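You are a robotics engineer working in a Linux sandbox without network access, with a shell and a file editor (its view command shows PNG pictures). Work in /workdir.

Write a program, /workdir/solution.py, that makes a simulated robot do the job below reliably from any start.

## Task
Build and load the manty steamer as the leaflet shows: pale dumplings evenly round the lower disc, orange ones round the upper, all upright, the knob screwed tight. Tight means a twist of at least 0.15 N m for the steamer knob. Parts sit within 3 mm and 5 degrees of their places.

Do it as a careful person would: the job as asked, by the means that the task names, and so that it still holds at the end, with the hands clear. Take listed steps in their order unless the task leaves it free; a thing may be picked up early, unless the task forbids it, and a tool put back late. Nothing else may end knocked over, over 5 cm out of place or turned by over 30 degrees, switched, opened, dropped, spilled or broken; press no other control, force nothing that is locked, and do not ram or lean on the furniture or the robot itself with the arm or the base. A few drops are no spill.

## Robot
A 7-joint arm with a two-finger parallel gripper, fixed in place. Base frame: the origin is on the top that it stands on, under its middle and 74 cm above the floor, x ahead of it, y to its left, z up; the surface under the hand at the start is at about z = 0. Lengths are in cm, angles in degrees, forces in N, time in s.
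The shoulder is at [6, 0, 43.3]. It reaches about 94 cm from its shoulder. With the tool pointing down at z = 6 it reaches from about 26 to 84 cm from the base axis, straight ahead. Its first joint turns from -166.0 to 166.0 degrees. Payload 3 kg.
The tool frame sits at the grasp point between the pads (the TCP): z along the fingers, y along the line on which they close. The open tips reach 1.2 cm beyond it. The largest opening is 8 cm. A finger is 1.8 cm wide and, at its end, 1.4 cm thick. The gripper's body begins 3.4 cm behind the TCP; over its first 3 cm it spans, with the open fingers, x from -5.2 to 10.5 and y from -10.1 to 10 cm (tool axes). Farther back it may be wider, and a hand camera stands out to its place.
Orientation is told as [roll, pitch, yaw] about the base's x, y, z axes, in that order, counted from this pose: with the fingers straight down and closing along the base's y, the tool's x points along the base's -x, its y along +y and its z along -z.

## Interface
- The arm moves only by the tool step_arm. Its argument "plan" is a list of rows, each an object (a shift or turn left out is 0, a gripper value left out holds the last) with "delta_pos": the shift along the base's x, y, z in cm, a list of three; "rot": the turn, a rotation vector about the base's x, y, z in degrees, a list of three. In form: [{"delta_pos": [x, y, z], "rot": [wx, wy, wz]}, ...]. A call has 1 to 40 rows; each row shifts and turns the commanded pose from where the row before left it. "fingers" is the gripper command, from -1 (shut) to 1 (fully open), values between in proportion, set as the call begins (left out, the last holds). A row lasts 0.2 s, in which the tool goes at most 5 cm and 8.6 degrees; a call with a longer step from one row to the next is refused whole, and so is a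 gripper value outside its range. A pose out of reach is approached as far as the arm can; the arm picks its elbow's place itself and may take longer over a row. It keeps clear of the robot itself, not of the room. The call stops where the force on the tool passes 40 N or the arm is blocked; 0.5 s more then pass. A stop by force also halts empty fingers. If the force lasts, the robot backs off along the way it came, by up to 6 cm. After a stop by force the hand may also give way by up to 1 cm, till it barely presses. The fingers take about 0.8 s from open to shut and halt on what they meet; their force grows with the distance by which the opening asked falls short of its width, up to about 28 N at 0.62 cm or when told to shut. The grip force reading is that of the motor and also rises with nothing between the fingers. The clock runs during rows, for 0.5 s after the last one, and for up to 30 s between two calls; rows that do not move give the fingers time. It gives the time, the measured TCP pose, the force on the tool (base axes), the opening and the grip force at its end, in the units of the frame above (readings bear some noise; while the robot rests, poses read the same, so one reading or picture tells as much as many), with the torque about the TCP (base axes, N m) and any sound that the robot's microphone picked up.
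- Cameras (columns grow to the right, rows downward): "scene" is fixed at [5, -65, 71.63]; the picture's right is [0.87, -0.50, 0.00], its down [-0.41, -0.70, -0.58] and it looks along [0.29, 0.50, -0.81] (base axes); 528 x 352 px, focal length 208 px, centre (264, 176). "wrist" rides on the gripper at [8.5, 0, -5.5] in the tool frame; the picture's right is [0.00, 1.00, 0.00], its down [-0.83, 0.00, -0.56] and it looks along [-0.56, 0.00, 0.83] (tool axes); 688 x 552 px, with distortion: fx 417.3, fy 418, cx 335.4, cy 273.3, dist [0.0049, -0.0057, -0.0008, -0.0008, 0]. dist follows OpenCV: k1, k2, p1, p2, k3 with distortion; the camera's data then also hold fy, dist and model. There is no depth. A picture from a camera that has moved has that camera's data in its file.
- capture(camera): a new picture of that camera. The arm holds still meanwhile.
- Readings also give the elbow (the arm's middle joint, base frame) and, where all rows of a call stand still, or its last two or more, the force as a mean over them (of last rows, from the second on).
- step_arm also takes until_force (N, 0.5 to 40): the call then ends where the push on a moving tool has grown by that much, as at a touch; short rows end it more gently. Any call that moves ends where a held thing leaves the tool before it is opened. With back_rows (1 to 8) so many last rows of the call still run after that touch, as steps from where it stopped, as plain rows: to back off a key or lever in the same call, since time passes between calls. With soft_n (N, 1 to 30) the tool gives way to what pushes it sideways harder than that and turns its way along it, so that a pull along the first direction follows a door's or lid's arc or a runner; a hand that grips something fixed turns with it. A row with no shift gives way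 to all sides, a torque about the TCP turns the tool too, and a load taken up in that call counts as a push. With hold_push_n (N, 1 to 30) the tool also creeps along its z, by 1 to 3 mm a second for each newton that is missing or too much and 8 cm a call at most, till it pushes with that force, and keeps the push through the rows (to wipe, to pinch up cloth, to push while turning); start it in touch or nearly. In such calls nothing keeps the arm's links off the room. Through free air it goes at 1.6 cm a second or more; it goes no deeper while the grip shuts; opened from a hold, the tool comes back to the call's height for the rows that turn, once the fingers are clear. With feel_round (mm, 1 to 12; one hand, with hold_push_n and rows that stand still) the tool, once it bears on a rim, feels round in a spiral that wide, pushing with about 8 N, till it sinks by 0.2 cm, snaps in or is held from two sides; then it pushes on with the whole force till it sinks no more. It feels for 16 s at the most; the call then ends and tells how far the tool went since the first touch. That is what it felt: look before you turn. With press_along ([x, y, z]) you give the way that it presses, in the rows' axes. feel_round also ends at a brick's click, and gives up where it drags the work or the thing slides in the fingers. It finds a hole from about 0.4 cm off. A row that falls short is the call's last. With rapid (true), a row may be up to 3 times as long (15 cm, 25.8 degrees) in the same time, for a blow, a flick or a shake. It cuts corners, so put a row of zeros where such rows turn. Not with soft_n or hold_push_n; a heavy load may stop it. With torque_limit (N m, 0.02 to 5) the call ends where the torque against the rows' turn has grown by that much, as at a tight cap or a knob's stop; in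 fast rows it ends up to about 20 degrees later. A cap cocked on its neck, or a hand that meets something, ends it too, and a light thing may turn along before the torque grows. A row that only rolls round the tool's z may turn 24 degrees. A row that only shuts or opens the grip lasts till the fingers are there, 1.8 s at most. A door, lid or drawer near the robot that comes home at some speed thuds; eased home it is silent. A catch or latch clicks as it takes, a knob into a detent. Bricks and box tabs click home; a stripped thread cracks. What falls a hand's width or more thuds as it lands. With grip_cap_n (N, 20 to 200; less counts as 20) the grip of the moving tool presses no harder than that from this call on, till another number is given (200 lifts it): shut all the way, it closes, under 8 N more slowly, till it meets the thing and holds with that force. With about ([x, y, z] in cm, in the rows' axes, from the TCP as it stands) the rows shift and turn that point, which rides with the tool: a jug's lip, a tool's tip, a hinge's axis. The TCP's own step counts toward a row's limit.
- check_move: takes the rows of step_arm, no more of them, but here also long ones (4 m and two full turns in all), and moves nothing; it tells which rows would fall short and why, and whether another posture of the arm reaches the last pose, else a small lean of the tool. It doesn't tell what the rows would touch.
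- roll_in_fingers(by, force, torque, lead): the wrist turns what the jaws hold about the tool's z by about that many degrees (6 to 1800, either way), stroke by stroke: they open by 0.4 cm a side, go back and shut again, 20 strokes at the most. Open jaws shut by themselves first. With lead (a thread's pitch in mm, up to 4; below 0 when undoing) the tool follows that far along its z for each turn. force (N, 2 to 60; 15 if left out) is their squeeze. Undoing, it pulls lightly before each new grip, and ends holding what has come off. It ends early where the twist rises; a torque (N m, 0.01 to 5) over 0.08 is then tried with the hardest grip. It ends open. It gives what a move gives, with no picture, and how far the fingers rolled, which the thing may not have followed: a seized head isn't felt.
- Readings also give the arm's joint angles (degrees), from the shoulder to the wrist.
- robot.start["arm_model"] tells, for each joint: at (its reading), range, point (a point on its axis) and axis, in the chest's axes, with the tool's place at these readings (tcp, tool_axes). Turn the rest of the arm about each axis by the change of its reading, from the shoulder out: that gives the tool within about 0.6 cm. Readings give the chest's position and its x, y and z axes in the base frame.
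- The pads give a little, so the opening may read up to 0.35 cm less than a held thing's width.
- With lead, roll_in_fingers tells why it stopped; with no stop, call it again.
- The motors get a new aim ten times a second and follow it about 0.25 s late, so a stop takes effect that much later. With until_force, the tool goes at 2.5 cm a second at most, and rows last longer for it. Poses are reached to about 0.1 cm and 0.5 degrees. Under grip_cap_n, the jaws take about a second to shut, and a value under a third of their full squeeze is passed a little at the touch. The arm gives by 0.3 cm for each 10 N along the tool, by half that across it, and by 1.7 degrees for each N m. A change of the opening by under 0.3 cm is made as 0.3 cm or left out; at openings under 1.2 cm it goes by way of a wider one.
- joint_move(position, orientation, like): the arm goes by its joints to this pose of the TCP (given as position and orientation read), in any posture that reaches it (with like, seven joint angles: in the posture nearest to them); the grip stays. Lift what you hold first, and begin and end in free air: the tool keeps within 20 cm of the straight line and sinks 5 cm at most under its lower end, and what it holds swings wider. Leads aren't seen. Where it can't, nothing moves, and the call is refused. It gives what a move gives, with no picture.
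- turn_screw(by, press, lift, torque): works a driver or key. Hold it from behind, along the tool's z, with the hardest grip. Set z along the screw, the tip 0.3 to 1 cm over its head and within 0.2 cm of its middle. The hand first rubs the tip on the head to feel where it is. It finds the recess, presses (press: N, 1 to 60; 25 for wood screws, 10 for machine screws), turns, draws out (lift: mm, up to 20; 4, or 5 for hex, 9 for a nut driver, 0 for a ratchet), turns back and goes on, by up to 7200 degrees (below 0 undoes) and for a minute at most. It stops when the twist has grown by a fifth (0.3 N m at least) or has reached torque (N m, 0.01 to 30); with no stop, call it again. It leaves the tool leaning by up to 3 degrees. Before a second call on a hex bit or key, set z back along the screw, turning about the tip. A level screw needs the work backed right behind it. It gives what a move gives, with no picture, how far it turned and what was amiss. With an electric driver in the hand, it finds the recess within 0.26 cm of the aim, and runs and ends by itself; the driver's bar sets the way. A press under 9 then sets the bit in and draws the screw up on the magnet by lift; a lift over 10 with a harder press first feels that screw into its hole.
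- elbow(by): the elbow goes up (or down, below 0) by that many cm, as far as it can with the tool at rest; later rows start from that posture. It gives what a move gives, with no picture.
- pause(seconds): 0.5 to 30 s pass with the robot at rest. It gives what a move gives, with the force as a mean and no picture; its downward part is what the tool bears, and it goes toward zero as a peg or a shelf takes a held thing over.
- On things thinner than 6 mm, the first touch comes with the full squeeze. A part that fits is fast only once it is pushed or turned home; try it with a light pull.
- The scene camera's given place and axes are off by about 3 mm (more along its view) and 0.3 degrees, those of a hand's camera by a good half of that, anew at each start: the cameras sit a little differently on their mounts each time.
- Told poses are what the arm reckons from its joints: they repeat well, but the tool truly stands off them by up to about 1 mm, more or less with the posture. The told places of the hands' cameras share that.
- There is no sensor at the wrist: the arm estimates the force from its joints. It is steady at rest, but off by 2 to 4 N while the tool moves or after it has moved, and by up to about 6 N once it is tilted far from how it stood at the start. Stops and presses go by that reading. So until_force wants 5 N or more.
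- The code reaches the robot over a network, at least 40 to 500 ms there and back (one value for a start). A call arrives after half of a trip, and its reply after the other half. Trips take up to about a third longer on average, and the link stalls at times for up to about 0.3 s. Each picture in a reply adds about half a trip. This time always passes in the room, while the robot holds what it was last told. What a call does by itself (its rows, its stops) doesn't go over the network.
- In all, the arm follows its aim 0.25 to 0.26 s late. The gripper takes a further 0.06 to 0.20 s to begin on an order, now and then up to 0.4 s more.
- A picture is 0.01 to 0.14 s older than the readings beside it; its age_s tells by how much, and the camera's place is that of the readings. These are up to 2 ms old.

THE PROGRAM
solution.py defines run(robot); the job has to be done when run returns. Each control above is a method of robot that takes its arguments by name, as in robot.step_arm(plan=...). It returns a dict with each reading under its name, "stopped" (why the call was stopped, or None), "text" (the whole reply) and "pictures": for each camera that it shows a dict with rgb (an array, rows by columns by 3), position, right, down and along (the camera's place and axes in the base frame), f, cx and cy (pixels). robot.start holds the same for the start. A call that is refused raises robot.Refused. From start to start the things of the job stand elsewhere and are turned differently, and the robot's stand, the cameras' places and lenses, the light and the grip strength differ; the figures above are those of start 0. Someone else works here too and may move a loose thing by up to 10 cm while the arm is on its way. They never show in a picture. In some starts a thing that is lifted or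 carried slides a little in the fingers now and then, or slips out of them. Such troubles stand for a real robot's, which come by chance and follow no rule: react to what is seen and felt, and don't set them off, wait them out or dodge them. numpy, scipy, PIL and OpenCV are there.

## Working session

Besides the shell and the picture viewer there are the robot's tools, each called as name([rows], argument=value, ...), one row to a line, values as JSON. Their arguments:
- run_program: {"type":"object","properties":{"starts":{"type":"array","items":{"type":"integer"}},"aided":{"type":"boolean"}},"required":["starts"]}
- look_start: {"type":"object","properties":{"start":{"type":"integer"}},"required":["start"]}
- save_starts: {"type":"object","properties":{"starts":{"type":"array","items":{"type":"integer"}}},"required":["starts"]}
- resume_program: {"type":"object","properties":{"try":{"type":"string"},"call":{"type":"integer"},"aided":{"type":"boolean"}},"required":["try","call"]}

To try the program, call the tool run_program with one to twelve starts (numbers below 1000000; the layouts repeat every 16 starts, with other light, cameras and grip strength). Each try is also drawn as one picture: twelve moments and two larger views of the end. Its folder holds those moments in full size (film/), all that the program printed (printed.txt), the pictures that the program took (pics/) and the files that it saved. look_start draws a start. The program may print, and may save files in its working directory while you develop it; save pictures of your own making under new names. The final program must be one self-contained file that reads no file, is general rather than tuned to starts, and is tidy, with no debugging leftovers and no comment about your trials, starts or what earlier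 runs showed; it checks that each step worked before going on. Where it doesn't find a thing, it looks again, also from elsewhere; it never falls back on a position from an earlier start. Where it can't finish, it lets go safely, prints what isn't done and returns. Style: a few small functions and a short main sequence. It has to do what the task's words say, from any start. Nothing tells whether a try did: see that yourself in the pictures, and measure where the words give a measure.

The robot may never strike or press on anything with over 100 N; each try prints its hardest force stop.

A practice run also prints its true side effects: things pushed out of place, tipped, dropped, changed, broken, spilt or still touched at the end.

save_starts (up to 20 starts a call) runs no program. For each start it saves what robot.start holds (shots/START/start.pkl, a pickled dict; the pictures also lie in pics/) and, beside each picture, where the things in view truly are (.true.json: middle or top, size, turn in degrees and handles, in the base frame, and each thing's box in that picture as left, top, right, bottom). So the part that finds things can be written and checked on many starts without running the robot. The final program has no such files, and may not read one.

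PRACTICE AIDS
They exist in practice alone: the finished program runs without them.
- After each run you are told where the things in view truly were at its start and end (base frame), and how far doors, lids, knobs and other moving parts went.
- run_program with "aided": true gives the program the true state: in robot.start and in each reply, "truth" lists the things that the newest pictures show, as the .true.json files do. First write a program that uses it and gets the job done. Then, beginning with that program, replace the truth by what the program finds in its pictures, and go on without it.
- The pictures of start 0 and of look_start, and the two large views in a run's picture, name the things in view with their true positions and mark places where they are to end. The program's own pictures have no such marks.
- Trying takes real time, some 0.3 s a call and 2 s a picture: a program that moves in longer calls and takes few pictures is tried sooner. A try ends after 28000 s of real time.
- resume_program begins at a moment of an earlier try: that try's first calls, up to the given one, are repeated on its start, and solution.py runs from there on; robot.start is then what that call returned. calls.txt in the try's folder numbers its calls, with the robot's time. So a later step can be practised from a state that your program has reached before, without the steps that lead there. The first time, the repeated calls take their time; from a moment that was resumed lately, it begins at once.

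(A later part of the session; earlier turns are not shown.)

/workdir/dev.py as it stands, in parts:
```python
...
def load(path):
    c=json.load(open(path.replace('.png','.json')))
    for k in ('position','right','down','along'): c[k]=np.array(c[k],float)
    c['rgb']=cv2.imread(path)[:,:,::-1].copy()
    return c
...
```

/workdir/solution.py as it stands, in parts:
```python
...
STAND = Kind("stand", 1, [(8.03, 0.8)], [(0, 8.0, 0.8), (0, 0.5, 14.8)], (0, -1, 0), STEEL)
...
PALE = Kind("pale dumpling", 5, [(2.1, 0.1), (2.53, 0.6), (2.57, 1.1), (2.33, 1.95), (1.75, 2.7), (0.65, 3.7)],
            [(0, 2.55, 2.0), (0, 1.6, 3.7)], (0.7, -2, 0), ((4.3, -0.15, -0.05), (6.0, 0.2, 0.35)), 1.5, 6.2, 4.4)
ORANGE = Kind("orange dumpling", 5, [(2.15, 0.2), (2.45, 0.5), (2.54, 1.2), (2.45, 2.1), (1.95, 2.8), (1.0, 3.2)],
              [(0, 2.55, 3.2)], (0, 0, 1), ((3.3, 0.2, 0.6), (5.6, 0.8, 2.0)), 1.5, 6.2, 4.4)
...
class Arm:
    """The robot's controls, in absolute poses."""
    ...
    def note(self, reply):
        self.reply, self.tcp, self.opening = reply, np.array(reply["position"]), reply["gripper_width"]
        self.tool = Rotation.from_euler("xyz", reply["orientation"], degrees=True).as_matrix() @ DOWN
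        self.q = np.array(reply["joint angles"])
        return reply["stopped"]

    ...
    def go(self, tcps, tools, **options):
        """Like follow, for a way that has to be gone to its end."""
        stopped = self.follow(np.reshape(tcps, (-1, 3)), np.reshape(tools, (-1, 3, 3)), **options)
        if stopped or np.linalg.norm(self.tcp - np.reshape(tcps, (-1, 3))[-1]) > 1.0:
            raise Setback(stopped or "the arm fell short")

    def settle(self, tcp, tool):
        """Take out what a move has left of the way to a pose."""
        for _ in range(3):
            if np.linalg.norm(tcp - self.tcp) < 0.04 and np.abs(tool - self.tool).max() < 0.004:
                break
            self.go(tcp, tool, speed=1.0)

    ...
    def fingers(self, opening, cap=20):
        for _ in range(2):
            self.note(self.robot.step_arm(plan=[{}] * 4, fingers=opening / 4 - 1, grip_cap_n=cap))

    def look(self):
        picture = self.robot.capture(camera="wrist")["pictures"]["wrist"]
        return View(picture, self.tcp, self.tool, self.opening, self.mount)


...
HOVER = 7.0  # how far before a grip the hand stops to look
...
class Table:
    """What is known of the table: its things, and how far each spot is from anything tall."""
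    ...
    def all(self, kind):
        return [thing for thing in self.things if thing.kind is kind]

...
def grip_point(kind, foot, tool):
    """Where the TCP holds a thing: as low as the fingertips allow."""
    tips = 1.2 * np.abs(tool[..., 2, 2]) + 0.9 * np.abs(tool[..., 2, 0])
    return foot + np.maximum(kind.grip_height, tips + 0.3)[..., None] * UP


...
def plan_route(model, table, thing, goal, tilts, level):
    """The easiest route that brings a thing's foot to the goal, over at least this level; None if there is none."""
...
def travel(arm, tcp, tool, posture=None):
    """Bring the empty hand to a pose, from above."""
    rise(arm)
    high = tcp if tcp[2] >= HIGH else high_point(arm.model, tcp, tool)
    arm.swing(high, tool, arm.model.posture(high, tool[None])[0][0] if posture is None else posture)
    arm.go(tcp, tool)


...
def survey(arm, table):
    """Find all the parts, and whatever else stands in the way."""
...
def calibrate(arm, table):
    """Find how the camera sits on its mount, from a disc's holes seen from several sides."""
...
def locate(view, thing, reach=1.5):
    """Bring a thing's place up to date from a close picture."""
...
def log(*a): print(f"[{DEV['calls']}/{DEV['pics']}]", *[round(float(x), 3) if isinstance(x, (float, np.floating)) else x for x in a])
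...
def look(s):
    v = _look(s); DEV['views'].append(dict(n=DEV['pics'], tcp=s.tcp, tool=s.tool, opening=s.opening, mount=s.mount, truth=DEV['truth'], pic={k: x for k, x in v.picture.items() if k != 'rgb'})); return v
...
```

run_program(starts=[6], aided=true)

```text
start 6: the program ran to its end; ended at 567 s after 439 calls; force stops 0; side effects: mt pumpkin broken; picture: runs/009_start6/film.png
truly, at the start (base frame, cm): steamer stand middle [56.6, -18.9, 7.4], turned -59.0 degrees; steamer disc middle [38.9, 0.0, 2.8], turned -74.0 degrees; meat dumpling middle [20.2, -18.1, 3.1], turned -49.0 degrees; meat dumpling middle [25.6, -24.8, 3.1], turned 1.0 degrees; meat dumpling middle [31.5, -31.2, 3.1], turned 51.0 degrees; meat dumpling middle [28.4, -16.8, 3.1], turned 101.0 degrees; meat dumpling middle [34.0, -23.4, 3.1], turned 151.0 degrees; steamer disc middle [81.2, -32.5, 2.8], turned -49.0 degrees; pumpkin dumpling middle [57.2, -42.8, 2.8], turned -59.0 degrees; pumpkin dumpling middle [61.5, -50.2, 2.8], turned -9.0 degrees; pumpkin dumpling middle [66.3, -57.5, 2.8], turned 41.0 degrees; pumpkin dumpling middle [65.5, -42.8, 2.8], turned 91.0 degrees; pumpkin dumpling middle [69.9, -50.2, 2.8], turned 141.0 degrees; steamer knob middle [47.9, -36.2, 1.9], turned -64.0 degrees; steamer leaflet middle [76.7, 2.8, 13.3], turned -45.0 degrees; meat dumpling board middle [28.4, -22.4, 0.6], turned -49.0 degrees
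truly, at the end (base frame, cm): steamer stand middle [56.6, -18.9, 7.4], turned -59.0 degrees; steamer disc middle [38.9, 0.0, 2.8], turned -74.0 degrees; meat dumpling middle [20.1, -18.1, 3.1], turned -49.0 degrees; meat dumpling middle [25.6, -24.8, 3.1], turned 1.0 degrees; meat dumpling middle [31.5, -31.2, 3.1], turned 51.0 degrees; meat dumpling middle [28.4, -16.8, 3.1], turned 101.0 degrees; meat dumpling middle [33.9, -23.4, 3.1], turned 150.0 degrees; steamer disc middle [81.2, -32.5, 2.8], turned -49.0 degrees; pumpkin dumpling middle [57.2, -42.8, 2.8], turned -60.0 degrees; pumpkin dumpling middle [61.5, -50.2, 2.8], turned -11.0 degrees; pumpkin dumpling middle [66.3, -57.5, 2.8], turned 43.0 degrees; pumpkin dumpling middle [65.4, -42.7, 2.8], turned 94.0 degrees; pumpkin dumpling middle [70.0, -50.2, 2.8], turned 141.0 degrees; steamer knob middle [47.9, -36.2, 1.9], turned -64.0 degrees; pumpkin dumpling board middle [64.6, -48.4, 0.6], turned -59.0 degrees; meat dumpling board middle [28.4, -22.4, 0.6], turned -49.0 degrees
```

```bash
cd /workdir && grep '^X\|EXC' -h runs/009_start6/printed.txt | cut -c1-230
```

```text
X pale dumpling (5.3, 5.0, 4.7, 4.4) 20 t20 h-8 s-0 l5
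X    [5.3] 5.29/0.0 [5.0] 5.00/0.5 5.00/0.1 [4.7] 4.62/1.8S 4.62/1.5 [4.4] 4.85/9.8S 4.40/2.6 4.40/2.6 4.40/2.3
X    [5.3] 5.44/0.1 [5.0] 5.03/0.1 5.03/0.0 [4.7] 4.59/1.4S 4.59/1.6 [4.4] 4.37/2.8S 4.37/3.0 4.37/2.9 4.37/2.9
X    [5.3] 5.25/0.0 [5.0] 5.00/0.1 5.00/0.4 [4.7] 4.62/1.6S 4.62/1.2 [4.4] 4.37/2.6S 4.37/3.4 4.37/2.7 4.37/2.8
X    [  0.04  -0.02   0.     0.   101.  ]
X pale dumpling (5.3, 4.4) 20 t10 h15 s0 l5
X    [5.3] 5.25/0.1 [4.4] 4.40/1.7 4.44/2.3 4.44/2.1 4.44/2.6
X    [5.3] 5.44/0.1 [4.4] 4.37/1.9S 4.37/2.7 4.37/2.1 4.37/2.4
X    [5.3] 5.25/0.1 [4.4] 4.40/1.9S 4.40/2.4 4.40/2.7 4.40/1.7
X    [ -0.08   0.01   0.     0.   150.  ]
X pale dumpling (5.3, 4.7) 20 t10 h-38 s-0 l5
X    [5.3] 5.29/0.0 [4.7] 4.62/1.6S 4.62/1.3 4.62/1.9 4.62/1.9
X    [5.3] 5.48/0.0 [4.7] 4.70/1.4 4.70/1.2S 4.70/1.2 4.70/1.3
X    [5.3] 5.40/0.2 [4.7] 4.66/1.5S 4.66/1.6 4.66/1.4 4.66/1.8
X    [-0.01  0.01  0.    0.    1.  ]
X pale dumpling (5.3, 5.0, 4.7, 4.4) 200 t0 h-60 s-0 l5
X    [5.3] 5.25/0.1 [5.0] 4.96/0.0 4.96/0.8 [4.7] 4.59/1.6S 4.59/1.5 [4.4] 4.37/2.7S 4.37/2.9 4.37/3.1 4.37/3.2
X    [5.3] 5.25/0.0 [5.0] 4.96/0.3 4.96/0.7 [4.7] 4.62/1.7S 4.62/1.3 [4.4] 4.37/2.8S 4.37/2.7 4.37/2.7 4.37/3.2
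X    [5.3] 5.25/0.0 [5.0] 5.00/0.9 5.00/0.3 [4.7] 4.51/2.7 4.51/2.2 [4.4] 4.48/0.7 3.70/11.6S 4.37/1.2 4.37/1.2
X    [-0.01  0.1   0.    0.   51.  ]
X pale dumpling (4.6,) 20 t30 h-90 s0 l5
X    [4.6] 4.51/2.2S 4.51/2.0 4.51/1.4 4.51/2.2
X    [4.6] 4.51/2.3S 4.51/2.2 4.51/2.3 4.51/1.8
X    [4.6] 4.55/1.5S 4.55/2.2 4.55/2.1 4.55/2.1
X    [  0.05   0.04   0.     0.   -49.  ]
X orange dumpling (5.3, 5.0, 4.7, 4.4) 20 t0 h-60 s0 l5
X    [5.3] 5.29/0.1 [5.0] 5.00/0.5 5.00/0.7 [4.7] 4.70/0.8 4.70/1.5 [4.4] 4.44/0.1S 4.40/0.0 4.44/0.8 4.44/1.2
X    [5.3] 5.44/0.1 [5.0] 5.03/0.1 5.03/0.1 [4.7] 4.74/0.1 4.74/0.0 [4.4] 3.70/12.0S 4.40/0.8 4.40/0.7 4.40/0.7
X    [5.3] 5.44/0.0 [5.0] 5.03/0.0 5.03/0.2 [4.7] 4.74/0.1 4.74/0.1 [4.4] 4.29/1.3 4.29/1.0 4.29/0.7 4.29/1.4
X    [  0.04   0.1    0.     0.   -11.  ]
X orange dumpling (5.3, 4.4) 20 t10 h53 s-0 l5
X    [5.3] 5.29/0.1 [4.4] 4.44/6.8 4.33/4.0S 4.33/3.9 4.33/4.1
X    [5.3] 5.44/0.0 [4.4] 4.33/3.9S 4.33/3.7 4.33/4.2 4.33/4.1
X    [5.3] 5.25/0.1 [4.4] 4.37/3.2S 4.37/3.3 4.37/3.0 4.37/3.4
X    [-0.03  0.03  0.    0.   94.  ]
X orange dumpling (5.3, 4.7) 20 t20 h142 s0 l5
X    [5.3] 5.25/0.4 [4.7] 4.70/2.0S 4.70/2.1 4.70/1.6 4.70/1.3
X    [5.3] 5.29/0.1 [4.7] 4.74/1.3S 4.74/1.5 4.74/0.8 4.74/1.7
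X    [5.3] 5.40/0.0 [4.7] 4.62/2.1S 4.62/2.0 4.62/2.2 4.62/2.0
X    [  0.2   -0.07   0.     0.   141.  ]
X orange dumpling (5.3, 5.0, 4.7, 4.4) 200 t30 h158 s-0 l5
X    [5.3] 5.33/0.0 [5.0] 4.85/1.7 4.85/1.4 [4.7] 4.66/0.9 4.66/1.4 [4.4] 4.44/3.3 4.40/3.4 4.40/2.9 4.40/2.9
X    [5.3] 5.33/0.1 [5.0] 4.81/1.2 5.11/0.0 [4.7] 4.62/1.7S 4.62/1.6 [4.4] 4.33/3.8S 4.33/3.8 4.33/4.7 4.33/4.1
X    [5.3] 5.33/0.1 [5.0] 4.81/0.8 4.85/0.9 [4.7] 4.66/1.9 4.66/1.6 [4.4] 4.37/3.6S 4.37/3.7 4.37/3.6 4.37/3.6
X    [ 0.12 -0.14  0.    0.   43.  ]
X orange dumpling (4.6,) 20 t0 h-15 s-0 l5
X    [4.6] 4.62/1.8 4.62/1.5S 4.62/1.4 4.62/1.1
X    [4.6] 4.55/2.3S 4.55/1.6 4.55/1.3 4.55/1.3
X    [4.6] 4.55/1.4S 4.55/1.8 4.55/2.1 4.55/1.8
X    [  0.04  -0.01   0.     0.   -60.  ]
```

```bash
cd /workdir && cat > exp0.py <<'E'
def setup(robot):
    arm, table = Arm(robot), Table()
    survey(arm, table); table.stack = table.all(STAND); calibrate(arm, table)
    return arm, table
def straddle(arm, table, thing):
    kind = thing.kind
    route = plan_route(arm.model, table, thing, thing.at + [.1, 0, 0], (-20, -10, 0, 10, 20, 30, 40), 5)
    if route is None: return None
    tool = route.take
    arm.fingers(6.2)
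    travel(arm, grip_point(kind, thing.at, tool) - HOVER * tool[:, 2], tool, route.posture)
    locate(arm.look(), thing); grip = grip_point(kind, thing.at, tool)
    arm.go(grip, tool, speed=1); arm.settle(grip, tool)
    return route
E
cat > exp1.py <<'E'
def _run(robot):
    arm, table = setup(robot); r = robot.r
    th = table.all(PALE)[0]; straddle(arm, table, th)
    d = r.check_move(plan=[{}]); print('X', d)
    d = r.capture(camera='wrist'); print('X', {k: v for k, v in d.items() if k not in ('pictures', 'truth')}, {k: v for k, v in d['pictures']['wrist'].items() if k != 'rgb'})
    print('X', {k: v for k, v in r.start.items() if k not in ('pictures', 'truth', 'arm_model')})
    for w in (8, 6.2, 5.6):
        t = r.step_arm(plan=[{}], fingers=w/4-1)['clock']
        d = r.step_arm(plan=[{'delta_pos': [0, 0, .001]}], fingers=4.7/4-1, grip_cap_n=20); print('X', w, d['clock'] - t, d['text'])
E
cat src/[a-z]_*.py exp0.py exp1.py > solution.py
```

```text
(no output)
```

run_program(starts=[6], aided=true)

```text
start 6: the program ran to its end; ended at 125 s after 82 calls; force stops 0; side effects: mt meat is still touched; picture: runs/010_start6/film.png
truly, at the start (base frame, cm): steamer stand middle [56.6, -18.9, 7.4], turned -59.0 degrees; steamer disc middle [38.9, 0.0, 2.8], turned -74.0 degrees; meat dumpling middle [20.2, -18.1, 3.1], turned -49.0 degrees; meat dumpling middle [25.6, -24.8, 3.1], turned 1.0 degrees; meat dumpling middle [31.5, -31.2, 3.1], turned 51.0 degrees; meat dumpling middle [28.4, -16.8, 3.1], turned 101.0 degrees; meat dumpling middle [34.0, -23.4, 3.1], turned 151.0 degrees; steamer disc middle [81.2, -32.5, 2.8], turned -49.0 degrees; pumpkin dumpling middle [57.2, -42.8, 2.8], turned -59.0 degrees; pumpkin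 dumpling middle [61.5, -50.2, 2.8], turned -9.0 degrees; pumpkin dumpling middle [66.3, -57.5, 2.8], turned 41.0 degrees; pumpkin dumpling middle [65.5, -42.8, 2.8], turned 91.0 degrees; pumpkin dumpling middle [69.9, -50.2, 2.8], turned 141.0 degrees; steamer knob middle [47.9, -36.2, 1.9], turned -64.0 degrees; steamer leaflet middle [76.7, 2.8, 13.3], turned -45.0 degrees; meat dumpling board middle [28.4, -22.4, 0.6], turned -49.0 degrees
truly, at the end (base frame, cm): steamer stand middle [56.6, -18.9, 7.4], turned -59.0 degrees; steamer disc middle [38.9, 0.0, 2.8], turned -74.0 degrees; meat dumpling middle [20.2, -18.1, 3.1], turned -49.0 degrees; meat dumpling middle [25.6, -24.8, 3.1], turned 1.0 degrees; meat dumpling middle [31.5, -31.2, 3.1], turned 51.0 degrees; meat dumpling middle [28.4, -16.8, 3.1], turned 101.0 degrees; meat dumpling middle [34.0, -23.4, 3.1], turned 151.0 degrees; steamer disc middle [81.2, -32.5, 2.8], turned -49.0 degrees; pumpkin dumpling middle [57.2, -42.8, 2.8], turned -59.0 degrees; pumpkin dumpling middle [61.5, -50.2, 2.8], turned -9.0 degrees; pumpkin dumpling middle [66.3, -57.5, 2.8], turned 41.0 degrees; pumpkin dumpling middle [65.5, -42.8, 2.8], turned 91.0 degrees; pumpkin dumpling middle [69.9, -50.2, 2.8], turned 141.0 degrees; steamer knob middle [47.9, -36.2, 1.9], turned -64.0 degrees; meat dumpling board middle [28.4, -22.4, 0.6], turned -49.0 degrees
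```

```bash
cd /workdir && sed -n '/^X/,$p' runs/010_start6/printed.txt | grep -v '^$' | grep -v "^elbow\|^chest\|^joint\|^orien\|^moment\|^posit" | cut -c1-900
```

```text
X {'stopped': None, 'text': 'every row is in reach', 'every row is in reach': '', 'truth': [{'name': 'steamer stand', 'centre': [56.6, -18.9, 7.4], 'size': [16.0, 16.0, 14.8], 'yaw': -59.0, 'tilt': 0, 'foot_top_z': [0.0, 14.8]}, {'name': 'steamer disc', 'centre': [38.9, 0.0, 2.8], 'size': [20.0, 20.0, 5.6], 'yaw': -74.0, 'tilt': 0, 'foot_top_z': [0.0, 5.6]}, {'name': 'meat dumpling', 'centre': [20.2, -18.1, 3.1], 'size': [5.1, 5.1, 3.7], 'yaw': -49.0, 'tilt': 0, 'foot_top_z': [1.2, 4.9]}, {'name': 'meat dumpling', 'centre': [25.6, -24.8, 3.1], 'size': [5.1, 5.1, 3.7], 'yaw': 1.0, 'tilt': 0, 'foot_top_z': [1.2, 4.9]}, {'name': 'meat dumpling', 'centre': [31.5, -31.2, 3.1], 'size': [5.1, 5.1, 3.7], 'yaw': 51.0, 'tilt': 0, 'foot_top_z': [1.2, 4.9]}, {'name': 'meat dumpling', 'centre': [28.4, -16.8, 3.1], 'size': [5.1, 5.1, 3.7], 'yaw': 101.0, 'tilt': 0, 'foot_top_z': [1.2, 4.9]}, {'name': '
X {'stopped': None, 'text': 'taken', 'taken': ''} {'position': array([ 22.16, -15.95,  11.16]), 'right': array([ 0.13,  0.99, -0.  ]), 'down': array([ 0.96, -0.12,  0.25]), 'along': array([ 0.24, -0.03, -0.97]), 'f': 417.3, 'cx': 335.4, 'cy': 273.3, 'fy': 418.0, 'dist': array([ 0.  , -0.01, -0.  , -0.  ,  0.  ]), 'model': 'radial', 'age_s': 0.049}
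X {'stopped': None, 'text': 'clock: 0.0\nposition: [45.74, 6.04, 29.04]\norientation: [0.0, 0.1, 0.0]\ncontact_force: [0.0, 0.0, 0.0]\nmoment: [0.0, 0.0, 0.0]\ngripper_width: 7.99\ngrasp_force: 0.2\njoint angles: [6.4, -10.9, 2.3, 154.8, 0.7, 36.2, 8.1]\nelbow: [8.0, 0.6, 75.9]\nchest position: [0.02, 0.0, 43.3]\nchest axes: [[1.0, 0.0002, 0.0], [-0.0002, 1.0, 0.0], [0.0, 0.0, 1.0]]', 'clock': 0.0, 'position': [45.74, 6.04, 29.04], 'orientation': [0.0, 0.1, 0.0], 'contact_force': [0.0, 0.0, 0.0], 'moment': [0.0, 0.0, 0.0], 'gripper_width': 7.99, 'grasp_force': 0.2, 'joint angles': [6.4, -10.9, 2.3, 154.8, 0.7, 36.2, 8.1], 'elbow': [8.0, 0.6, 75.9], 'chest position': [0.02, 0.0, 43.3], 'chest axes': [[1.0, 0.0002, 0.0], [-0.0002, 1.0, 0.0], [0.0, 0.0, 1.0]]}
X 8 2.5999999999999943 clock: 120.0
contact_force: [-1.4, -0.5, -1.7]
mean force: [-1.36, -0.47, -1.3]
gripper_width: 3.96
grasp_force: 8.6
stopped in row 1: the held thing left the tool; the commanded pose is now the measured one
X 6.2 1.2999999999999972 clock: 122.3
contact_force: [-1.4, -0.2, -1.1]
mean force: [-1.37, -0.47, -1.23]
gripper_width: 4.7
grasp_force: 1.2
X 5.6 1.0 clock: 124.4
contact_force: [-1.4, -0.4, -1.3]
mean force: [-1.36, -0.47, -1.26]
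gripper_width: 4.7
grasp_force: 0.8
```

```bash
cd /workdir && for s in 0 1 2 3 7 10; do python - <<E
import numpy as np
L=[l.split() for l in open('runs/007_start$s/calls.txt') if l[0].isdigit()]
print($s,np.mean([float(b[1])-float(a[1]) for a,b in zip(L,L[1:]) if b[3]=='capture']))
E
done
cat > exp1.py <<'E'
def gap(rgb):
    g = np.float32(rgb[345:400]).max(2).mean(0)
    dark = g < 0.5 * (g.min() + np.median(g))
    return g
def _run(robot):
    arm, table = setup(robot); r = robot.r; out = []
    for th, (w0, w1) in zip(table.all(PALE) + table.all(ORANGE)[:2], ((8, 4.7), (8, 4.4), (6.2, 4.7), (6.2, 4.4), (8, 4.9), (8, 4.7), (8, 4.4))):
        if not straddle(arm, table, th): continue
        for rep in range(3):
            d = r.step_arm(plan=[{}] * 3, fingers=w0/4-1); t = d['clock']
            d = r.step_arm(plan=[{'delta_pos': [0, 0, .05 * (-1) ** rep]}], fingers=w1/4-1, grip_cap_n=20)
            P = [r.capture(camera='wrist')['pictures']['wrist'] for _ in range(7)]
            e = r.step_arm(plan=[{}])
            print('X', th.kind.name, w0, w1, round(d['clock'] - t, 2), d['gripper_width'], d['grasp_force'], bool(d['stopped']), round(e['clock'] - t, 2), e['gripper_width'], e['grasp_force'], bool(e['stopped']))
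            out.append((d, e, [(p['rgb'][380:], p['age_s']) for p in P]))
        arm.note(e); arm.fingers(6.2); arm.go(arm.tcp - HOVER * arm.tool[:, 2], arm.tool)
    pickle.dump(out, open('series.pkl', 'wb'))
E
cat src/[a-z]_*.py exp0.py exp1.py > solution.py
```

```text
0 0.16842105263157844
1 0.32105263157894687
2 0.10000000000000102
3 0.1473684210526324
7 0.044444444444444606
10 0.3111111111111111
```

run_program(starts=[7], aided=true)

```text
start 7: the program ran to its end; ended at 314 s after 341 calls; force stops 0; side effects: none; picture: runs/011_start7/film.png
truly, at the start (base frame, cm): steamer stand middle [41.2, -3.6, 7.4], turned -140.0 degrees; steamer disc middle [68.3, 2.5, 2.8], turned -134.0 degrees; meat dumpling middle [56.9, 27.6, 3.1], turned -148.0 degrees; meat dumpling middle [49.5, 23.2, 3.1], turned -98.0 degrees; meat dumpling middle [42.3, 18.4, 3.1], turned -48.0 degrees; meat dumpling middle [57.0, 19.3, 3.1], turned 2.0 degrees; meat dumpling middle [49.6, 14.8, 3.1], turned 52.0 degrees; steamer disc middle [34.2, -27.9, 2.8], turned -135.0 degrees; pumpkin dumpling middle [14.5, -14.8, 2.8], turned -133.0 degrees; pumpkin dumpling middle [8.6, -21.0, 2.8], turned -83.0 degrees; pumpkin dumpling middle [2.9, -27.6, 2.8], turned -33.0 degrees; pumpkin dumpling middle [16.9, -22.7, 2.8], turned 17.0 degrees; pumpkin dumpling middle [10.9, -29.1, 2.8], turned 67.0 degrees; steamer knob middle [27.5, 9.1, 1.9], turned -148.0 degrees; steamer leaflet middle [65.2, -32.2, 13.3], turned -134.0 degrees; meat dumpling board middle [51.4, 20.2, 0.6], turned -148.0 degrees
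truly, at the end (base frame, cm): steamer stand middle [41.2, -3.6, 7.4], turned -140.0 degrees; steamer disc middle [68.3, 2.5, 2.8], turned -134.0 degrees; meat dumpling middle [56.9, 27.6, 3.1], turned -148.0 degrees; meat dumpling middle [49.5, 23.3, 3.1], turned -98.0 degrees; meat dumpling middle [42.3, 18.4, 3.1], turned -48.0 degrees; meat dumpling middle [57.0, 19.3, 3.1], turned 2.0 degrees; meat dumpling middle [49.6, 14.8, 3.1], turned 52.0 degrees; steamer disc middle [34.2, -27.9, 2.8], turned -135.0 degrees; pumpkin dumpling middle [14.5, -14.8, 2.8], turned -133.0 degrees; pumpkin dumpling middle [8.6, -21.0, 2.8], turned -83.0 degrees; pumpkin dumpling middle [2.9, -27.6, 2.8], turned -33.0 degrees; pumpkin dumpling middle [16.9, -22.7, 2.8], turned 16.0 degrees; pumpkin dumpling middle [10.9, -29.0, 2.8], turned 70.0 degrees; steamer knob middle [27.5, 9.1, 1.9], turned -148.0 degrees; pumpkin dumpling board middle [11.2, -23.4, 0.6], turned -133.0 degrees
```

```bash
cd /workdir && grep '^X\|EXC' -A0 -h runs/011_start7/printed.txt | cut -c1-200; python - <<'E'
import pickle,numpy as np,cv2
O=pickle.load(open('runs/011_start7/series.pkl','rb'))
def edges(im):
    g=np.float32(im[95:125]).min(2)
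    return g.mean(0)
ref=edges(O[0][2][-1][0])
def shift(g,sl):
    a=np.gradient(ref)[sl]; G=np.gradient(g)
    c=[(np.roll(G,-s)[sl]*a).sum() for s in range(-40,41)]; return np.argmax(c)-40
for d,e,P in O:
    print(d['gripper_width'],[ (shift(edges(p),slice(480,680))-shift(edges(p),slice(10,200))) .item() for p,a in P],e['gripper_width'])
cv2.imwrite('v/a.png',O[0][2][0][0][:,:,::-1])
E
```

```text
X pale dumpling 8 4.7 1.7 4.74 1.5 False 3.3 4.74 0.8 False
X pale dumpling 8 4.7 1.8 4.7 1.2 False 3.0 4.7 0.7 True
X pale dumpling 8 4.7 1.7 4.74 1.3 False 3.3 4.74 1.2 False
--
X pale dumpling 8 4.4 1.8 4.51 2.8 False 3.2 4.48 2.3 False
X pale dumpling 8 4.4 1.8 4.51 3.3 False 3.2 4.48 3.0 False
X pale dumpling 8 4.4 1.8 4.51 3.4 False 3.2 4.48 2.2 False
--
X pale dumpling 6.2 4.7 1.2 4.77 1.8 False 2.6 4.74 1.3 False
X pale dumpling 6.2 4.7 1.2 4.74 2.0 False 2.6 4.74 1.3 False
X pale dumpling 6.2 4.7 1.3 4.77 1.8 False 2.4 4.74 1.5 True
--
X pale dumpling 6.2 4.4 1.4 4.44 3.1 False 2.8 4.44 3.1 False
X pale dumpling 6.2 4.4 1.4 4.48 2.4 False 2.8 4.48 2.8 False
X pale dumpling 6.2 4.4 1.4 4.44 3.6 False 2.8 4.44 2.9 False
--
X pale dumpling 8 4.9 1.6 4.96 0.7 False 3.0 4.92 0.1 False
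X pale dumpling 8 4.9 1.6 4.92 1.3 False 3.2 4.92 0.5 False
X pale dumpling 8 4.9 1.6 4.74 21.3 False 3.6 4.48 13.4 False
--
X orange dumpling 8 4.7 1.7 4.77 1.5 False 3.2 4.77 1.8 False
X orange dumpling 8 4.7 1.8 4.74 1.3 False 3.0 4.7 1.7 True
X orange dumpling 8 4.7 1.7 4.77 1.7 False 3.2 4.77 1.7 False
--
X orange dumpling 8 4.4 1.8 4.48 3.6 False 3.3 4.48 2.7 False
X orange dumpling 8 4.4 2.5 4.4 0.0 True 4.0 4.44 2.1 False
X orange dumpling 8 4.4 1.9 4.48 3.6 False 3.3 4.44 2.3 False
4.74 [-2, -2, -2, -2, -2, -2, -2] 4.74
4.7 [-3, -4, -4, -4, -4, -4, -4] 4.7
4.74 [-2, -2, -2, -3, -2, -2, -2] 4.74
4.51 [-12, -13, -13, -14, -14, -13, -13] 4.48
4.51 [-13, -14, -13, -14, -14, -13, -14] 4.48
4.51 [-12, -13, -13, -13, -13, -13, -13] 4.48
4.77 [-1, 0, -1, -1, -1, -1, -1] 4.74
4.74 [-1, -1, -1, -2, -1, -1, -1] 4.74
4.77 [1, 1, 0, 1, -1, -6, -9] 4.74
4.44 [-16, -16, -16, -16, -16, -16, -16] 4.44
4.48 [-14, -14, -14, -14, -14, -14, -14] 4.48
4.44 [-16, -16, -16, -16, -16, -16, -16] 4.44
4.96 [-32, -32, -32, -32, -32, -33, -33] 4.92
4.92 [-32, -32, -33, -33, -33, -33, -33] 4.92
4.74 [-4, -15, -3, -5, -7, -31, -32] 4.48
4.77 [0, 0, 0, 1, 1, 1, 1] 4.77
4.74 [-3, -3, -3, -3, -3, -3, -3] 4.7
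4.77 [-1, 0, 0, 0, 0, 0, 0] 4.77
4.48 [-13, -14, -15, -15, -15, -15, -15] 4.48
4.4 [-17, -15, -14, -13, -13, -13, -13] 4.44
4.48 [-14, -15, -15, -15, -15, -16, -16] 4.44
```

```bash
cd /workdir && cat > exp1.py <<'E'
def _run(robot):
    arm, table = setup(robot); r = robot.r; out = []
    P = ((4.7, 20), (4.9, 20), (4.5, 20), (4.7, 200), (4.3, 20), (4.7, 20), (4.9, 20), (4.5, 20))
    for th, (w1, cap) in zip(table.all(PALE) + table.all(ORANGE), P):
        if not straddle(arm, table, th): continue
        for rep in range(3):
            d = r.step_arm(plan=[{}] * 3, fingers=1); d = r.step_arm(plan=[{'delta_pos': [0, 0, .5]}]); t = d['clock']
            d = r.step_arm(plan=[{'delta_pos': [0, 0, -.5]}], fingers=w1/4-1, grip_cap_n=cap)
            S = [r.capture(camera='wrist')['pictures']['wrist'] for _ in range(24)]
            e = r.step_arm(plan=[{}])
            print('X', th.kind.name, w1, cap, round(d['clock'] - t, 2), d['gripper_width'], d['grasp_force'], bool(d['stopped']), round(e['clock'] - t, 2), e['gripper_width'], e['grasp_force'], bool(e['stopped']))
            out.append((w1, cap, d, e, [(p['rgb'][380:480].copy(), p['age_s']) for p in S]))
        arm.note(e); arm.fingers(6.2); arm.go(arm.tcp - HOVER * arm.tool[:, 2], arm.tool)
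    pickle.dump(out, open('series.pkl', 'wb'))
E
cat src/[a-z]_*.py exp0.py exp1.py > solution.py
cat > t12.py <<'E'
import pickle,numpy as np,cv2,sys
O=pickle.load(open(sys.argv[1]+'/series.pkl','rb'))
def gap(im):
    g=np.float32(im[22:34]).min(2).mean(0); k=np.r_[np.ones(8),-np.ones(8)]
    c=np.correlate(np.log(g+10),k,'same')
    m=np.float32(im[22:34]).max(2).mean(0); dark=np.convolve(m<90,np.ones(25)/25,'same')
    L=np.argmax((c*np.roll(dark,-15))[60:260])+60; R=np.argmax((-c*np.roll(dark,15))[420:620])+420
    return R-L
X=np.array([(gap(P[-1][0]),e['gripper_width']) for w,c,d,e,P in O]); x0=np.median(X[:,0]-X[:,1]*46)
for w,c,d,e,P in O:
    print(w,c,d['gripper_width'],'|',' '.join(f'{(gap(p)-x0)/46*100:.0f}' for p,a in P),'|',e['gripper_width'],e['grasp_force'],'S' if e['stopped'] else '')
E
```

```text
(no output)
```

run_program(starts=[7], aided=true)

```text
start 7: the program ran to its end; ended at 399 s after 814 calls; force stops 0; side effects: none; picture: runs/012_start7/film.png
truly, at the start (base frame, cm): steamer stand middle [41.2, -3.6, 7.4], turned -140.0 degrees; steamer disc middle [68.3, 2.5, 2.8], turned -134.0 degrees; meat dumpling middle [56.9, 27.6, 3.1], turned -148.0 degrees; meat dumpling middle [49.5, 23.2, 3.1], turned -98.0 degrees; meat dumpling middle [42.3, 18.4, 3.1], turned -48.0 degrees; meat dumpling middle [57.0, 19.3, 3.1], turned 2.0 degrees; meat dumpling middle [49.6, 14.8, 3.1], turned 52.0 degrees; steamer disc middle [34.2, -27.9, 2.8], turned -135.0 degrees; pumpkin dumpling middle [14.5, -14.8, 2.8], turned -133.0 degrees; pumpkin dumpling middle [8.6, -21.0, 2.8], turned -83.0 degrees; pumpkin dumpling middle [2.9, -27.6, 2.8], turned -33.0 degrees; pumpkin dumpling middle [16.9, -22.7, 2.8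], turned 17.0 degrees; pumpkin dumpling middle [10.9, -29.1, 2.8], turned 67.0 degrees; steamer knob middle [27.5, 9.1, 1.9], turned -148.0 degrees; steamer leaflet middle [65.2, -32.2, 13.3], turned -134.0 degrees; meat dumpling board middle [51.4, 20.2, 0.6], turned -148.0 degrees
truly, at the end (base frame, cm): steamer stand middle [41.2, -3.6, 7.4], turned -140.0 degrees; steamer disc middle [68.3, 2.5, 2.8], turned -134.0 degrees; meat dumpling middle [57.0, 27.6, 3.1], turned -148.0 degrees; meat dumpling middle [49.5, 23.2, 3.1], turned -98.0 degrees; meat dumpling middle [42.3, 18.5, 3.1], turned -48.0 degrees; meat dumpling middle [57.0, 19.3, 3.1], turned 2.0 degrees; meat dumpling middle [49.6, 14.8, 3.1], turned 52.0 degrees; steamer disc middle [34.2, -27.9, 2.8], turned -135.0 degrees; pumpkin dumpling middle [14.5, -14.8, 2.8], turned -133.0 degrees; pumpkin dumpling middle [8.6, -21.0, 2.8], turned -83.0 degrees; pumpkin dumpling middle [2.9, -27.6, 2.8], turned -30.0 degrees; pumpkin dumpling middle [16.9, -22.7, 2.8], turned 16.0 degrees; pumpkin dumpling middle [10.9, -29.0, 2.8], turned 68.0 degrees; steamer knob middle [27.5, 9.1, 1.9], turned -148.0 degrees; pumpkin dumpling board middle [11.2, -23.4, 0.6], turned -133.0 degrees
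```

```bash
cd /workdir && grep '^X\|EXC' -h runs/012_start7/printed.txt | cut -c1-200 | head -4; python t12.py runs/012_start7
```

```text
X pale dumpling 4.7 20 1.3 4.85 3.8 False 4.5 4.74 0.6 False
X pale dumpling 4.7 20 1.3 4.85 4.7 False 4.5 4.7 0.9 False
X pale dumpling 4.7 20 1.3 4.92 5.8 False 4.3 4.74 0.7 False
X pale dumpling 4.9 20 1.2 5.07 3.3 False 4.3 4.74 1.0 False
4.7 20 4.85 | 482 480 478 478 475 473 473 473 473 473 473 473 473 473 473 473 473 473 473 473 473 473 473 473 | 4.74 0.6 
4.7 20 4.85 | 486 480 475 473 473 471 469 469 469 469 469 469 469 469 469 469 469 469 469 469 469 469 469 469 | 4.7 0.9 
4.7 20 4.92 | 491 486 482 478 478 475 473 473 473 473 473 473 473 473 473 473 473 473 473 473 473 473 473 473 | 4.74 0.7 
4.9 20 5.07 | 506 501 499 495 488 480 591 591 591 519 501 501 499 497 491 486 482 478 478 478 475 475 475 475 | 4.74 1.0 
4.9 20 5.03 | 501 497 495 495 495 493 493 493 493 493 493 493 493 493 493 493 493 493 493 493 493 493 493 493 | 4.92 0.7 
4.9 20 5.07 | 506 504 499 497 495 495 495 493 493 493 493 493 493 493 493 493 493 493 493 493 493 493 493 493 | 4.92 0.1 
4.5 20 5.03 | 501 484 473 469 462 462 460 458 458 458 458 458 458 458 458 458 458 458 458 458 458 458 458 458 | 4.59 1.8 
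4.5 20 4.85 | 480 473 462 460 458 458 456 456 456 454 454 454 454 454 454 454 454 454 454 454 454 454 454 454 | 4.55 1.8 
4.5 20 4.85 | 480 469 462 458 458 454 454 456 456 456 456 456 456 456 454 454 456 454 454 454 456 456 456 454 | 4.55 2.3 
4.7 200 4.74 | 475 475 475 475 475 475 475 475 475 475 475 475 475 475 475 475 475 475 475 475 475 475 475 475 | 4.74 1.1 
4.7 200 4.74 | 475 475 475 475 475 475 475 475 475 475 475 475 475 475 475 475 475 475 475 475 475 475 475 475 | 4.74 1.0 
4.7 200 4.77 | 475 475 475 475 475 475 475 475 475 475 475 475 475 475 475 475 475 475 475 475 475 475 475 475 | 4.74 1.4 
4.3 20 4.85 | 482 465 454 447 445 443 443 441 438 438 438 436 438 436 436 438 438 438 438 438 438 436 438 438 | 4.37 2.6 
4.3 20 4.81 | 478 462 451 445 443 438 436 438 438 438 438 436 436 436 436 436 436 436 436 436 436 436 436 436 | 4.37 3.9 
4.3 20 4.74 | 473 460 454 447 443 441 438 438 438 438 436 436 436 438 438 438 436 436 436 438 436 438 436 438 | 4.37 3.1 
4.7 20 4.85 | 486 478 478 475 473 473 473 473 473 473 473 473 473 473 473 473 473 473 473 473 473 473 473 473 | 4.74 1.1 
4.7 20 4.88 | 486 484 480 478 478 475 475 473 473 473 473 473 473 473 473 473 473 473 473 473 473 473 473 473 | 4.74 0.9 
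4.7 20 4.85 | 486 480 480 478 478 475 473 473 473 473 473 473 473 473 473 473 473 473 473 473 473 473 473 473 | 4.74 1.1 
4.9 20 5.07 | 508 501 499 495 495 495 495 495 495 495 495 495 495 495 495 495 495 495 495 495 495 495 495 495 | 4.96 1.0 
4.9 20 5.0 | 499 499 495 495 495 495 495 495 495 495 495 495 495 495 495 495 495 495 495 495 495 495 495 495 | 4.92 1.1 
4.9 20 5.03 | 501 495 495 493 491 491 491 491 493 493 493 491 491 491 491 491 493 493 493 493 493 491 491 491 | 4.92 1.1 
4.5 20 4.85 | 480 469 465 462 460 458 458 458 458 456 456 456 456 456 456 456 456 456 456 456 456 456 456 456 | 4.55 2.3 
4.5 20 4.85 | 486 471 462 460 456 456 456 454 454 454 451 451 454 451 454 454 451 454 454 454 454 454 454 454 | 4.51 1.8 
4.5 20 4.77 | 475 467 462 460 458 458 458 456 456 456 456 456 456 456 456 456 456 456 456 456 456 456 456 456 | 4.55 1.4 
```

```bash
cd /workdir && python - <<'E'
import pickle,numpy as np,cv2
O=pickle.load(open('runs/012_start7/series.pkl','rb'))
P=O[3][4]
cv2.imwrite('v/a.png',np.vstack([p[5:50,100:580] for p,a in P])[:,:,::-1])
print([a for p,a in P])
E
grep -n "" runs/012_start7/calls.txt | sed -n '195,200p'
```

```text
[0.047, 0.047, 0.027, 0.027, 0.041, 0.034, 0.024, 0.048, 0.048, 0.038, 0.038, 0.051, 0.051, 0.042, 0.032, 0.045, 0.045, 0.045, 0.025, 0.039, 0.039, 0.039, 0.029, 0.039]
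195:195 130.9 s capture
196:196 131.0 s capture
197:197 131.1 s capture
198:198 131.2 s capture
199:199 131.3 s capture
200:200 131.4 s capture
```

View /workdir/v/a.png

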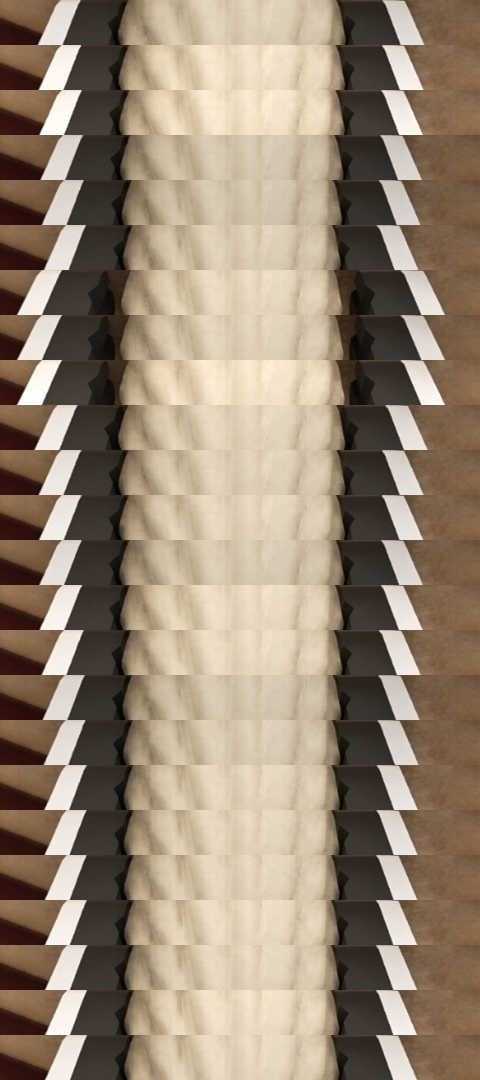

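```bash
cd /workdir && sed -i 's/^    P = ((4.7, 20).*/    P = ((4.7, 20), (4.8, 20), (4.7, 200), (4.8, 200), (4.55, 20), (4.7, 20), (4.8, 200))/; s/range(24)/range(14)/' exp1.py && cat src/[a-z]_*.py exp0.py exp1.py > solution.py
```

```text
(no output)
```

run_program(starts=[6,2], aided=true)

```text
start 6: the program ran to its end; ended at 426 s after 522 calls; force stops 0; side effects: none; picture: runs/013_start6/film.png
truly, at the start (base frame, cm): steamer stand middle [56.6, -18.9, 7.4], turned -59.0 degrees; steamer disc middle [38.9, 0.0, 2.8], turned -74.0 degrees; meat dumpling middle [20.2, -18.1, 3.1], turned -49.0 degrees; meat dumpling middle [25.6, -24.8, 3.1], turned 1.0 degrees; meat dumpling middle [31.5, -31.2, 3.1], turned 51.0 degrees; meat dumpling middle [28.4, -16.8, 3.1], turned 101.0 degrees; meat dumpling middle [34.0, -23.4, 3.1], turned 151.0 degrees; steamer disc middle [81.2, -32.5, 2.8], turned -49.0 degrees; pumpkin dumpling middle [57.2, -42.8, 2.8], turned -59.0 degrees; pumpkin dumpling middle [61.5, -50.2, 2.8], turned -9.0 degrees; pumpkin dumpling middle [66.3, -57.5, 2.8], turned 41.0 degrees; pumpkin dumpling middle [65.5, -42.8, 2.8], turned 91.0 degrees; pumpkin dumpling middle [69.9, -50.2, 2.8], turned 141.0 degrees; steamer knob middle [47.9, -36.2, 1.9], turned -64.0 degrees; steamer leaflet middle [76.7, 2.8, 13.3], turned -45.0 degrees; meat dumpling board middle [28.4, -22.4, 0.6], turned -49.0 degrees
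truly, at the end (base frame, cm): steamer stand middle [56.6, -18.9, 7.4], turned -59.0 degrees; steamer disc middle [38.9, 0.0, 2.8], turned -74.0 degrees; meat dumpling middle [20.2, -18.1, 3.1], turned -49.0 degrees; meat dumpling middle [25.5, -24.7, 3.1], turned 8.0 degrees; meat dumpling middle [31.5, -31.2, 3.1], turned 50.0 degrees; meat dumpling middle [28.4, -16.7, 3.1], turned 99.0 degrees; meat dumpling middle [34.0, -23.5, 3.1], turned 150.0 degrees; steamer disc middle [81.2, -32.5, 2.8], turned -49.0 degrees; pumpkin dumpling middle [57.2, -42.8, 2.8], turned -59.0 degrees; pumpkin dumpling middle [61.5, -50.2, 2.8], turned -10.0 degrees; pumpkin dumpling middle [66.3, -57.5, 2.8], turned 41.0 degrees; pumpkin dumpling middle [65.5, -42.8, 2.8], turned 92.0 degrees; pumpkin dumpling middle [69.9, -50.2, 2.8], turned 141.0 degrees; steamer knob middle [47.9, -36.2, 1.9], turned -64.0 degrees; pumpkin dumpling board middle [64.6, -48.4, 0.6], turned -59.0 degrees; meat dumpling board middle [28.4, -22.4, 0.6], turned -49.0 degrees

start 2: the program ran to its end; ended at 243 s after 270 calls; force stops 0; side effects: none; picture: runs/013_start2/film.png
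truly, at the start (base frame, cm): steamer stand middle [52.9, 26.9, 7.4], turned 31.0 degrees; steamer disc middle [24.0, 28.4, 2.8], turned 19.0 degrees; meat dumpling middle [18.1, -0.1, 3.1], turned -2.0 degrees; meat dumpling middle [26.7, -0.6, 3.1], turned 48.0 degrees; meat dumpling middle [35.4, -0.7, 3.1], turned 98.0 degrees; meat dumpling middle [22.7, 6.8, 3.1], turned 148.0 degrees; meat dumpling middle [31.4, 6.4, 3.1], turned -162.0 degrees; steamer disc middle [77.0, 37.2, 2.8], turned 2.0 degrees; pumpkin dumpling middle [73.8, 3.0, 2.8], turned 21.0 degrees; pumpkin dumpling middle [81.9, 5.9, 2.8], turned 71.0 degrees; pumpkin dumpling middle [89.9, 9.2, 2.8], turned 121.0 degrees; pumpkin dumpling middle [75.3, 11.2, 2.8], turned 171.0 degrees; pumpkin dumpling middle [83.5, 14.2, 2.8], turned -139.0 degrees; steamer knob middle [48.5, 7.3, 1.9], turned -30.0 degrees; meat dumpling board middle [26.9, 3.0, 0.6], turned -2.0 degrees; pumpkin dumpling board middle [80.6, 9.2, 0.6], turned 21.0 degrees
truly, at the end (base frame, cm): steamer stand middle [52.9, 26.9, 7.4], turned 31.0 degrees; steamer disc middle [24.0, 28.4, 2.8], turned 19.0 degrees; meat dumpling middle [18.1, -0.1, 3.1], turned -2.0 degrees; meat dumpling middle [26.7, 2.4, 3.1], turned 45.0 degrees; meat dumpling middle [35.4, -0.7, 3.1], turned 98.0 degrees; meat dumpling middle [22.7, 6.9, 3.1], turned 147.0 degrees; meat dumpling middle [31.4, 6.4, 3.1], turned -162.0 degrees; steamer disc middle [77.0, 37.2, 2.8], turned 2.0 degrees; pumpkin dumpling middle [73.8, 3.0, 2.8], turned 21.0 degrees; pumpkin dumpling middle [81.9, 5.9, 2.8], turned 71.0 degrees; pumpkin dumpling middle [89.9, 9.2, 2.8], turned 121.0 degrees; pumpkin dumpling middle [75.3, 11.2, 2.8], turned 171.0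 degrees; pumpkin dumpling middle [83.5, 14.2, 2.8], turned -139.0 degrees; steamer knob middle [48.5, 7.3, 1.9], turned -30.0 degrees; meat dumpling board middle [26.9, 3.0, 0.6], turned -2.0 degrees
```

```bash
cd /workdir && python t12.py runs/013_start6; python t12.py runs/013_start2
```

```text
4.7 20 6.03 | 401 362 331 309 257 236 244 309 314 314 314 314 314 314 | 4.74 0.1 
4.7 20 6.07 | 444 366 327 309 257 236 309 309 309 309 309 309 309 309 | 4.7 0.5 
4.7 20 5.99 | 401 362 318 296 296 294 292 323 323 323 323 327 305 288 | 4.37 25.1 
4.8 20 6.29 | 601 559 514 479 466 464 464 464 464 464 464 464 464 462 | 4.62 1.3 
4.8 20 5.99 | 559 518 488 470 466 464 464 464 462 462 464 462 462 464 | 4.62 0.8 
4.8 20 6.03 | 562 523 488 470 466 464 464 464 462 464 464 462 464 462 | 4.62 0.8 
4.7 200 4.7 | 462 457 457 455 455 457 457 457 457 457 457 457 457 457 | 4.55 2.1 S
4.7 200 4.7 | 470 470 470 470 470 470 470 470 470 470 470 470 470 470 | 4.7 0.9 
4.7 200 3.92 | 462 470 470 470 475 470 470 470 470 470 470 470 470 470 | 4.74 0.0 
4.8 200 4.74 | 470 470 470 470 470 470 470 470 470 470 470 470 470 470 | 4.74 1.5 
4.8 200 4.66 | 466 466 466 466 466 466 466 466 466 466 466 466 466 466 | 4.66 1.2 
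4.8 200 4.77 | 479 479 479 479 479 479 479 479 479 479 479 479 479 479 | 4.77 0.6 
4.55 20 5.99 | 557 518 494 468 453 451 449 449 449 449 449 449 449 449 | 4.51 2.1 
4.55 20 6.07 | 562 523 492 475 451 394 459 462 462 451 453 453 453 453 | 4.55 1.1 
4.55 20 5.99 | 557 518 479 453 444 444 442 444 442 444 444 444 444 444 | 4.44 1.9 
4.7 20 5.99 | 559 518 486 464 457 457 457 457 457 457 457 457 457 457 | 4.55 1.7 
4.7 20 5.37 | 520 492 468 462 462 462 462 462 462 462 462 462 462 462 | 4.62 1.7 
4.7 20 5.74 | 570 505 488 466 466 466 466 466 466 466 466 466 466 466 | 4.66 1.7 
4.8 200 4.66 | 466 466 466 466 386 466 466 466 466 466 466 466 466 466 | 4.66 2.0 
4.8 200 4.74 | 475 475 475 475 475 475 475 475 475 475 394 475 475 475 | 4.74 1.4 
4.8 200 4.66 | 466 466 466 466 305 466 320 466 466 466 320 466 466 466 | 4.66 1.8 Traceback (most recent call last):
  File "/workdir/t12.py", line 2, in <module>
    O=pickle.load(open(sys.argv[1]+'/series.pkl','rb'))
                  ~~~~^^^^^^^^^^^^^^^^^^^^^^^^^^^^^^^^
FileNotFoundError: [Errno 2] No such file or directory: 'runs/013_start2/series.pkl'
```

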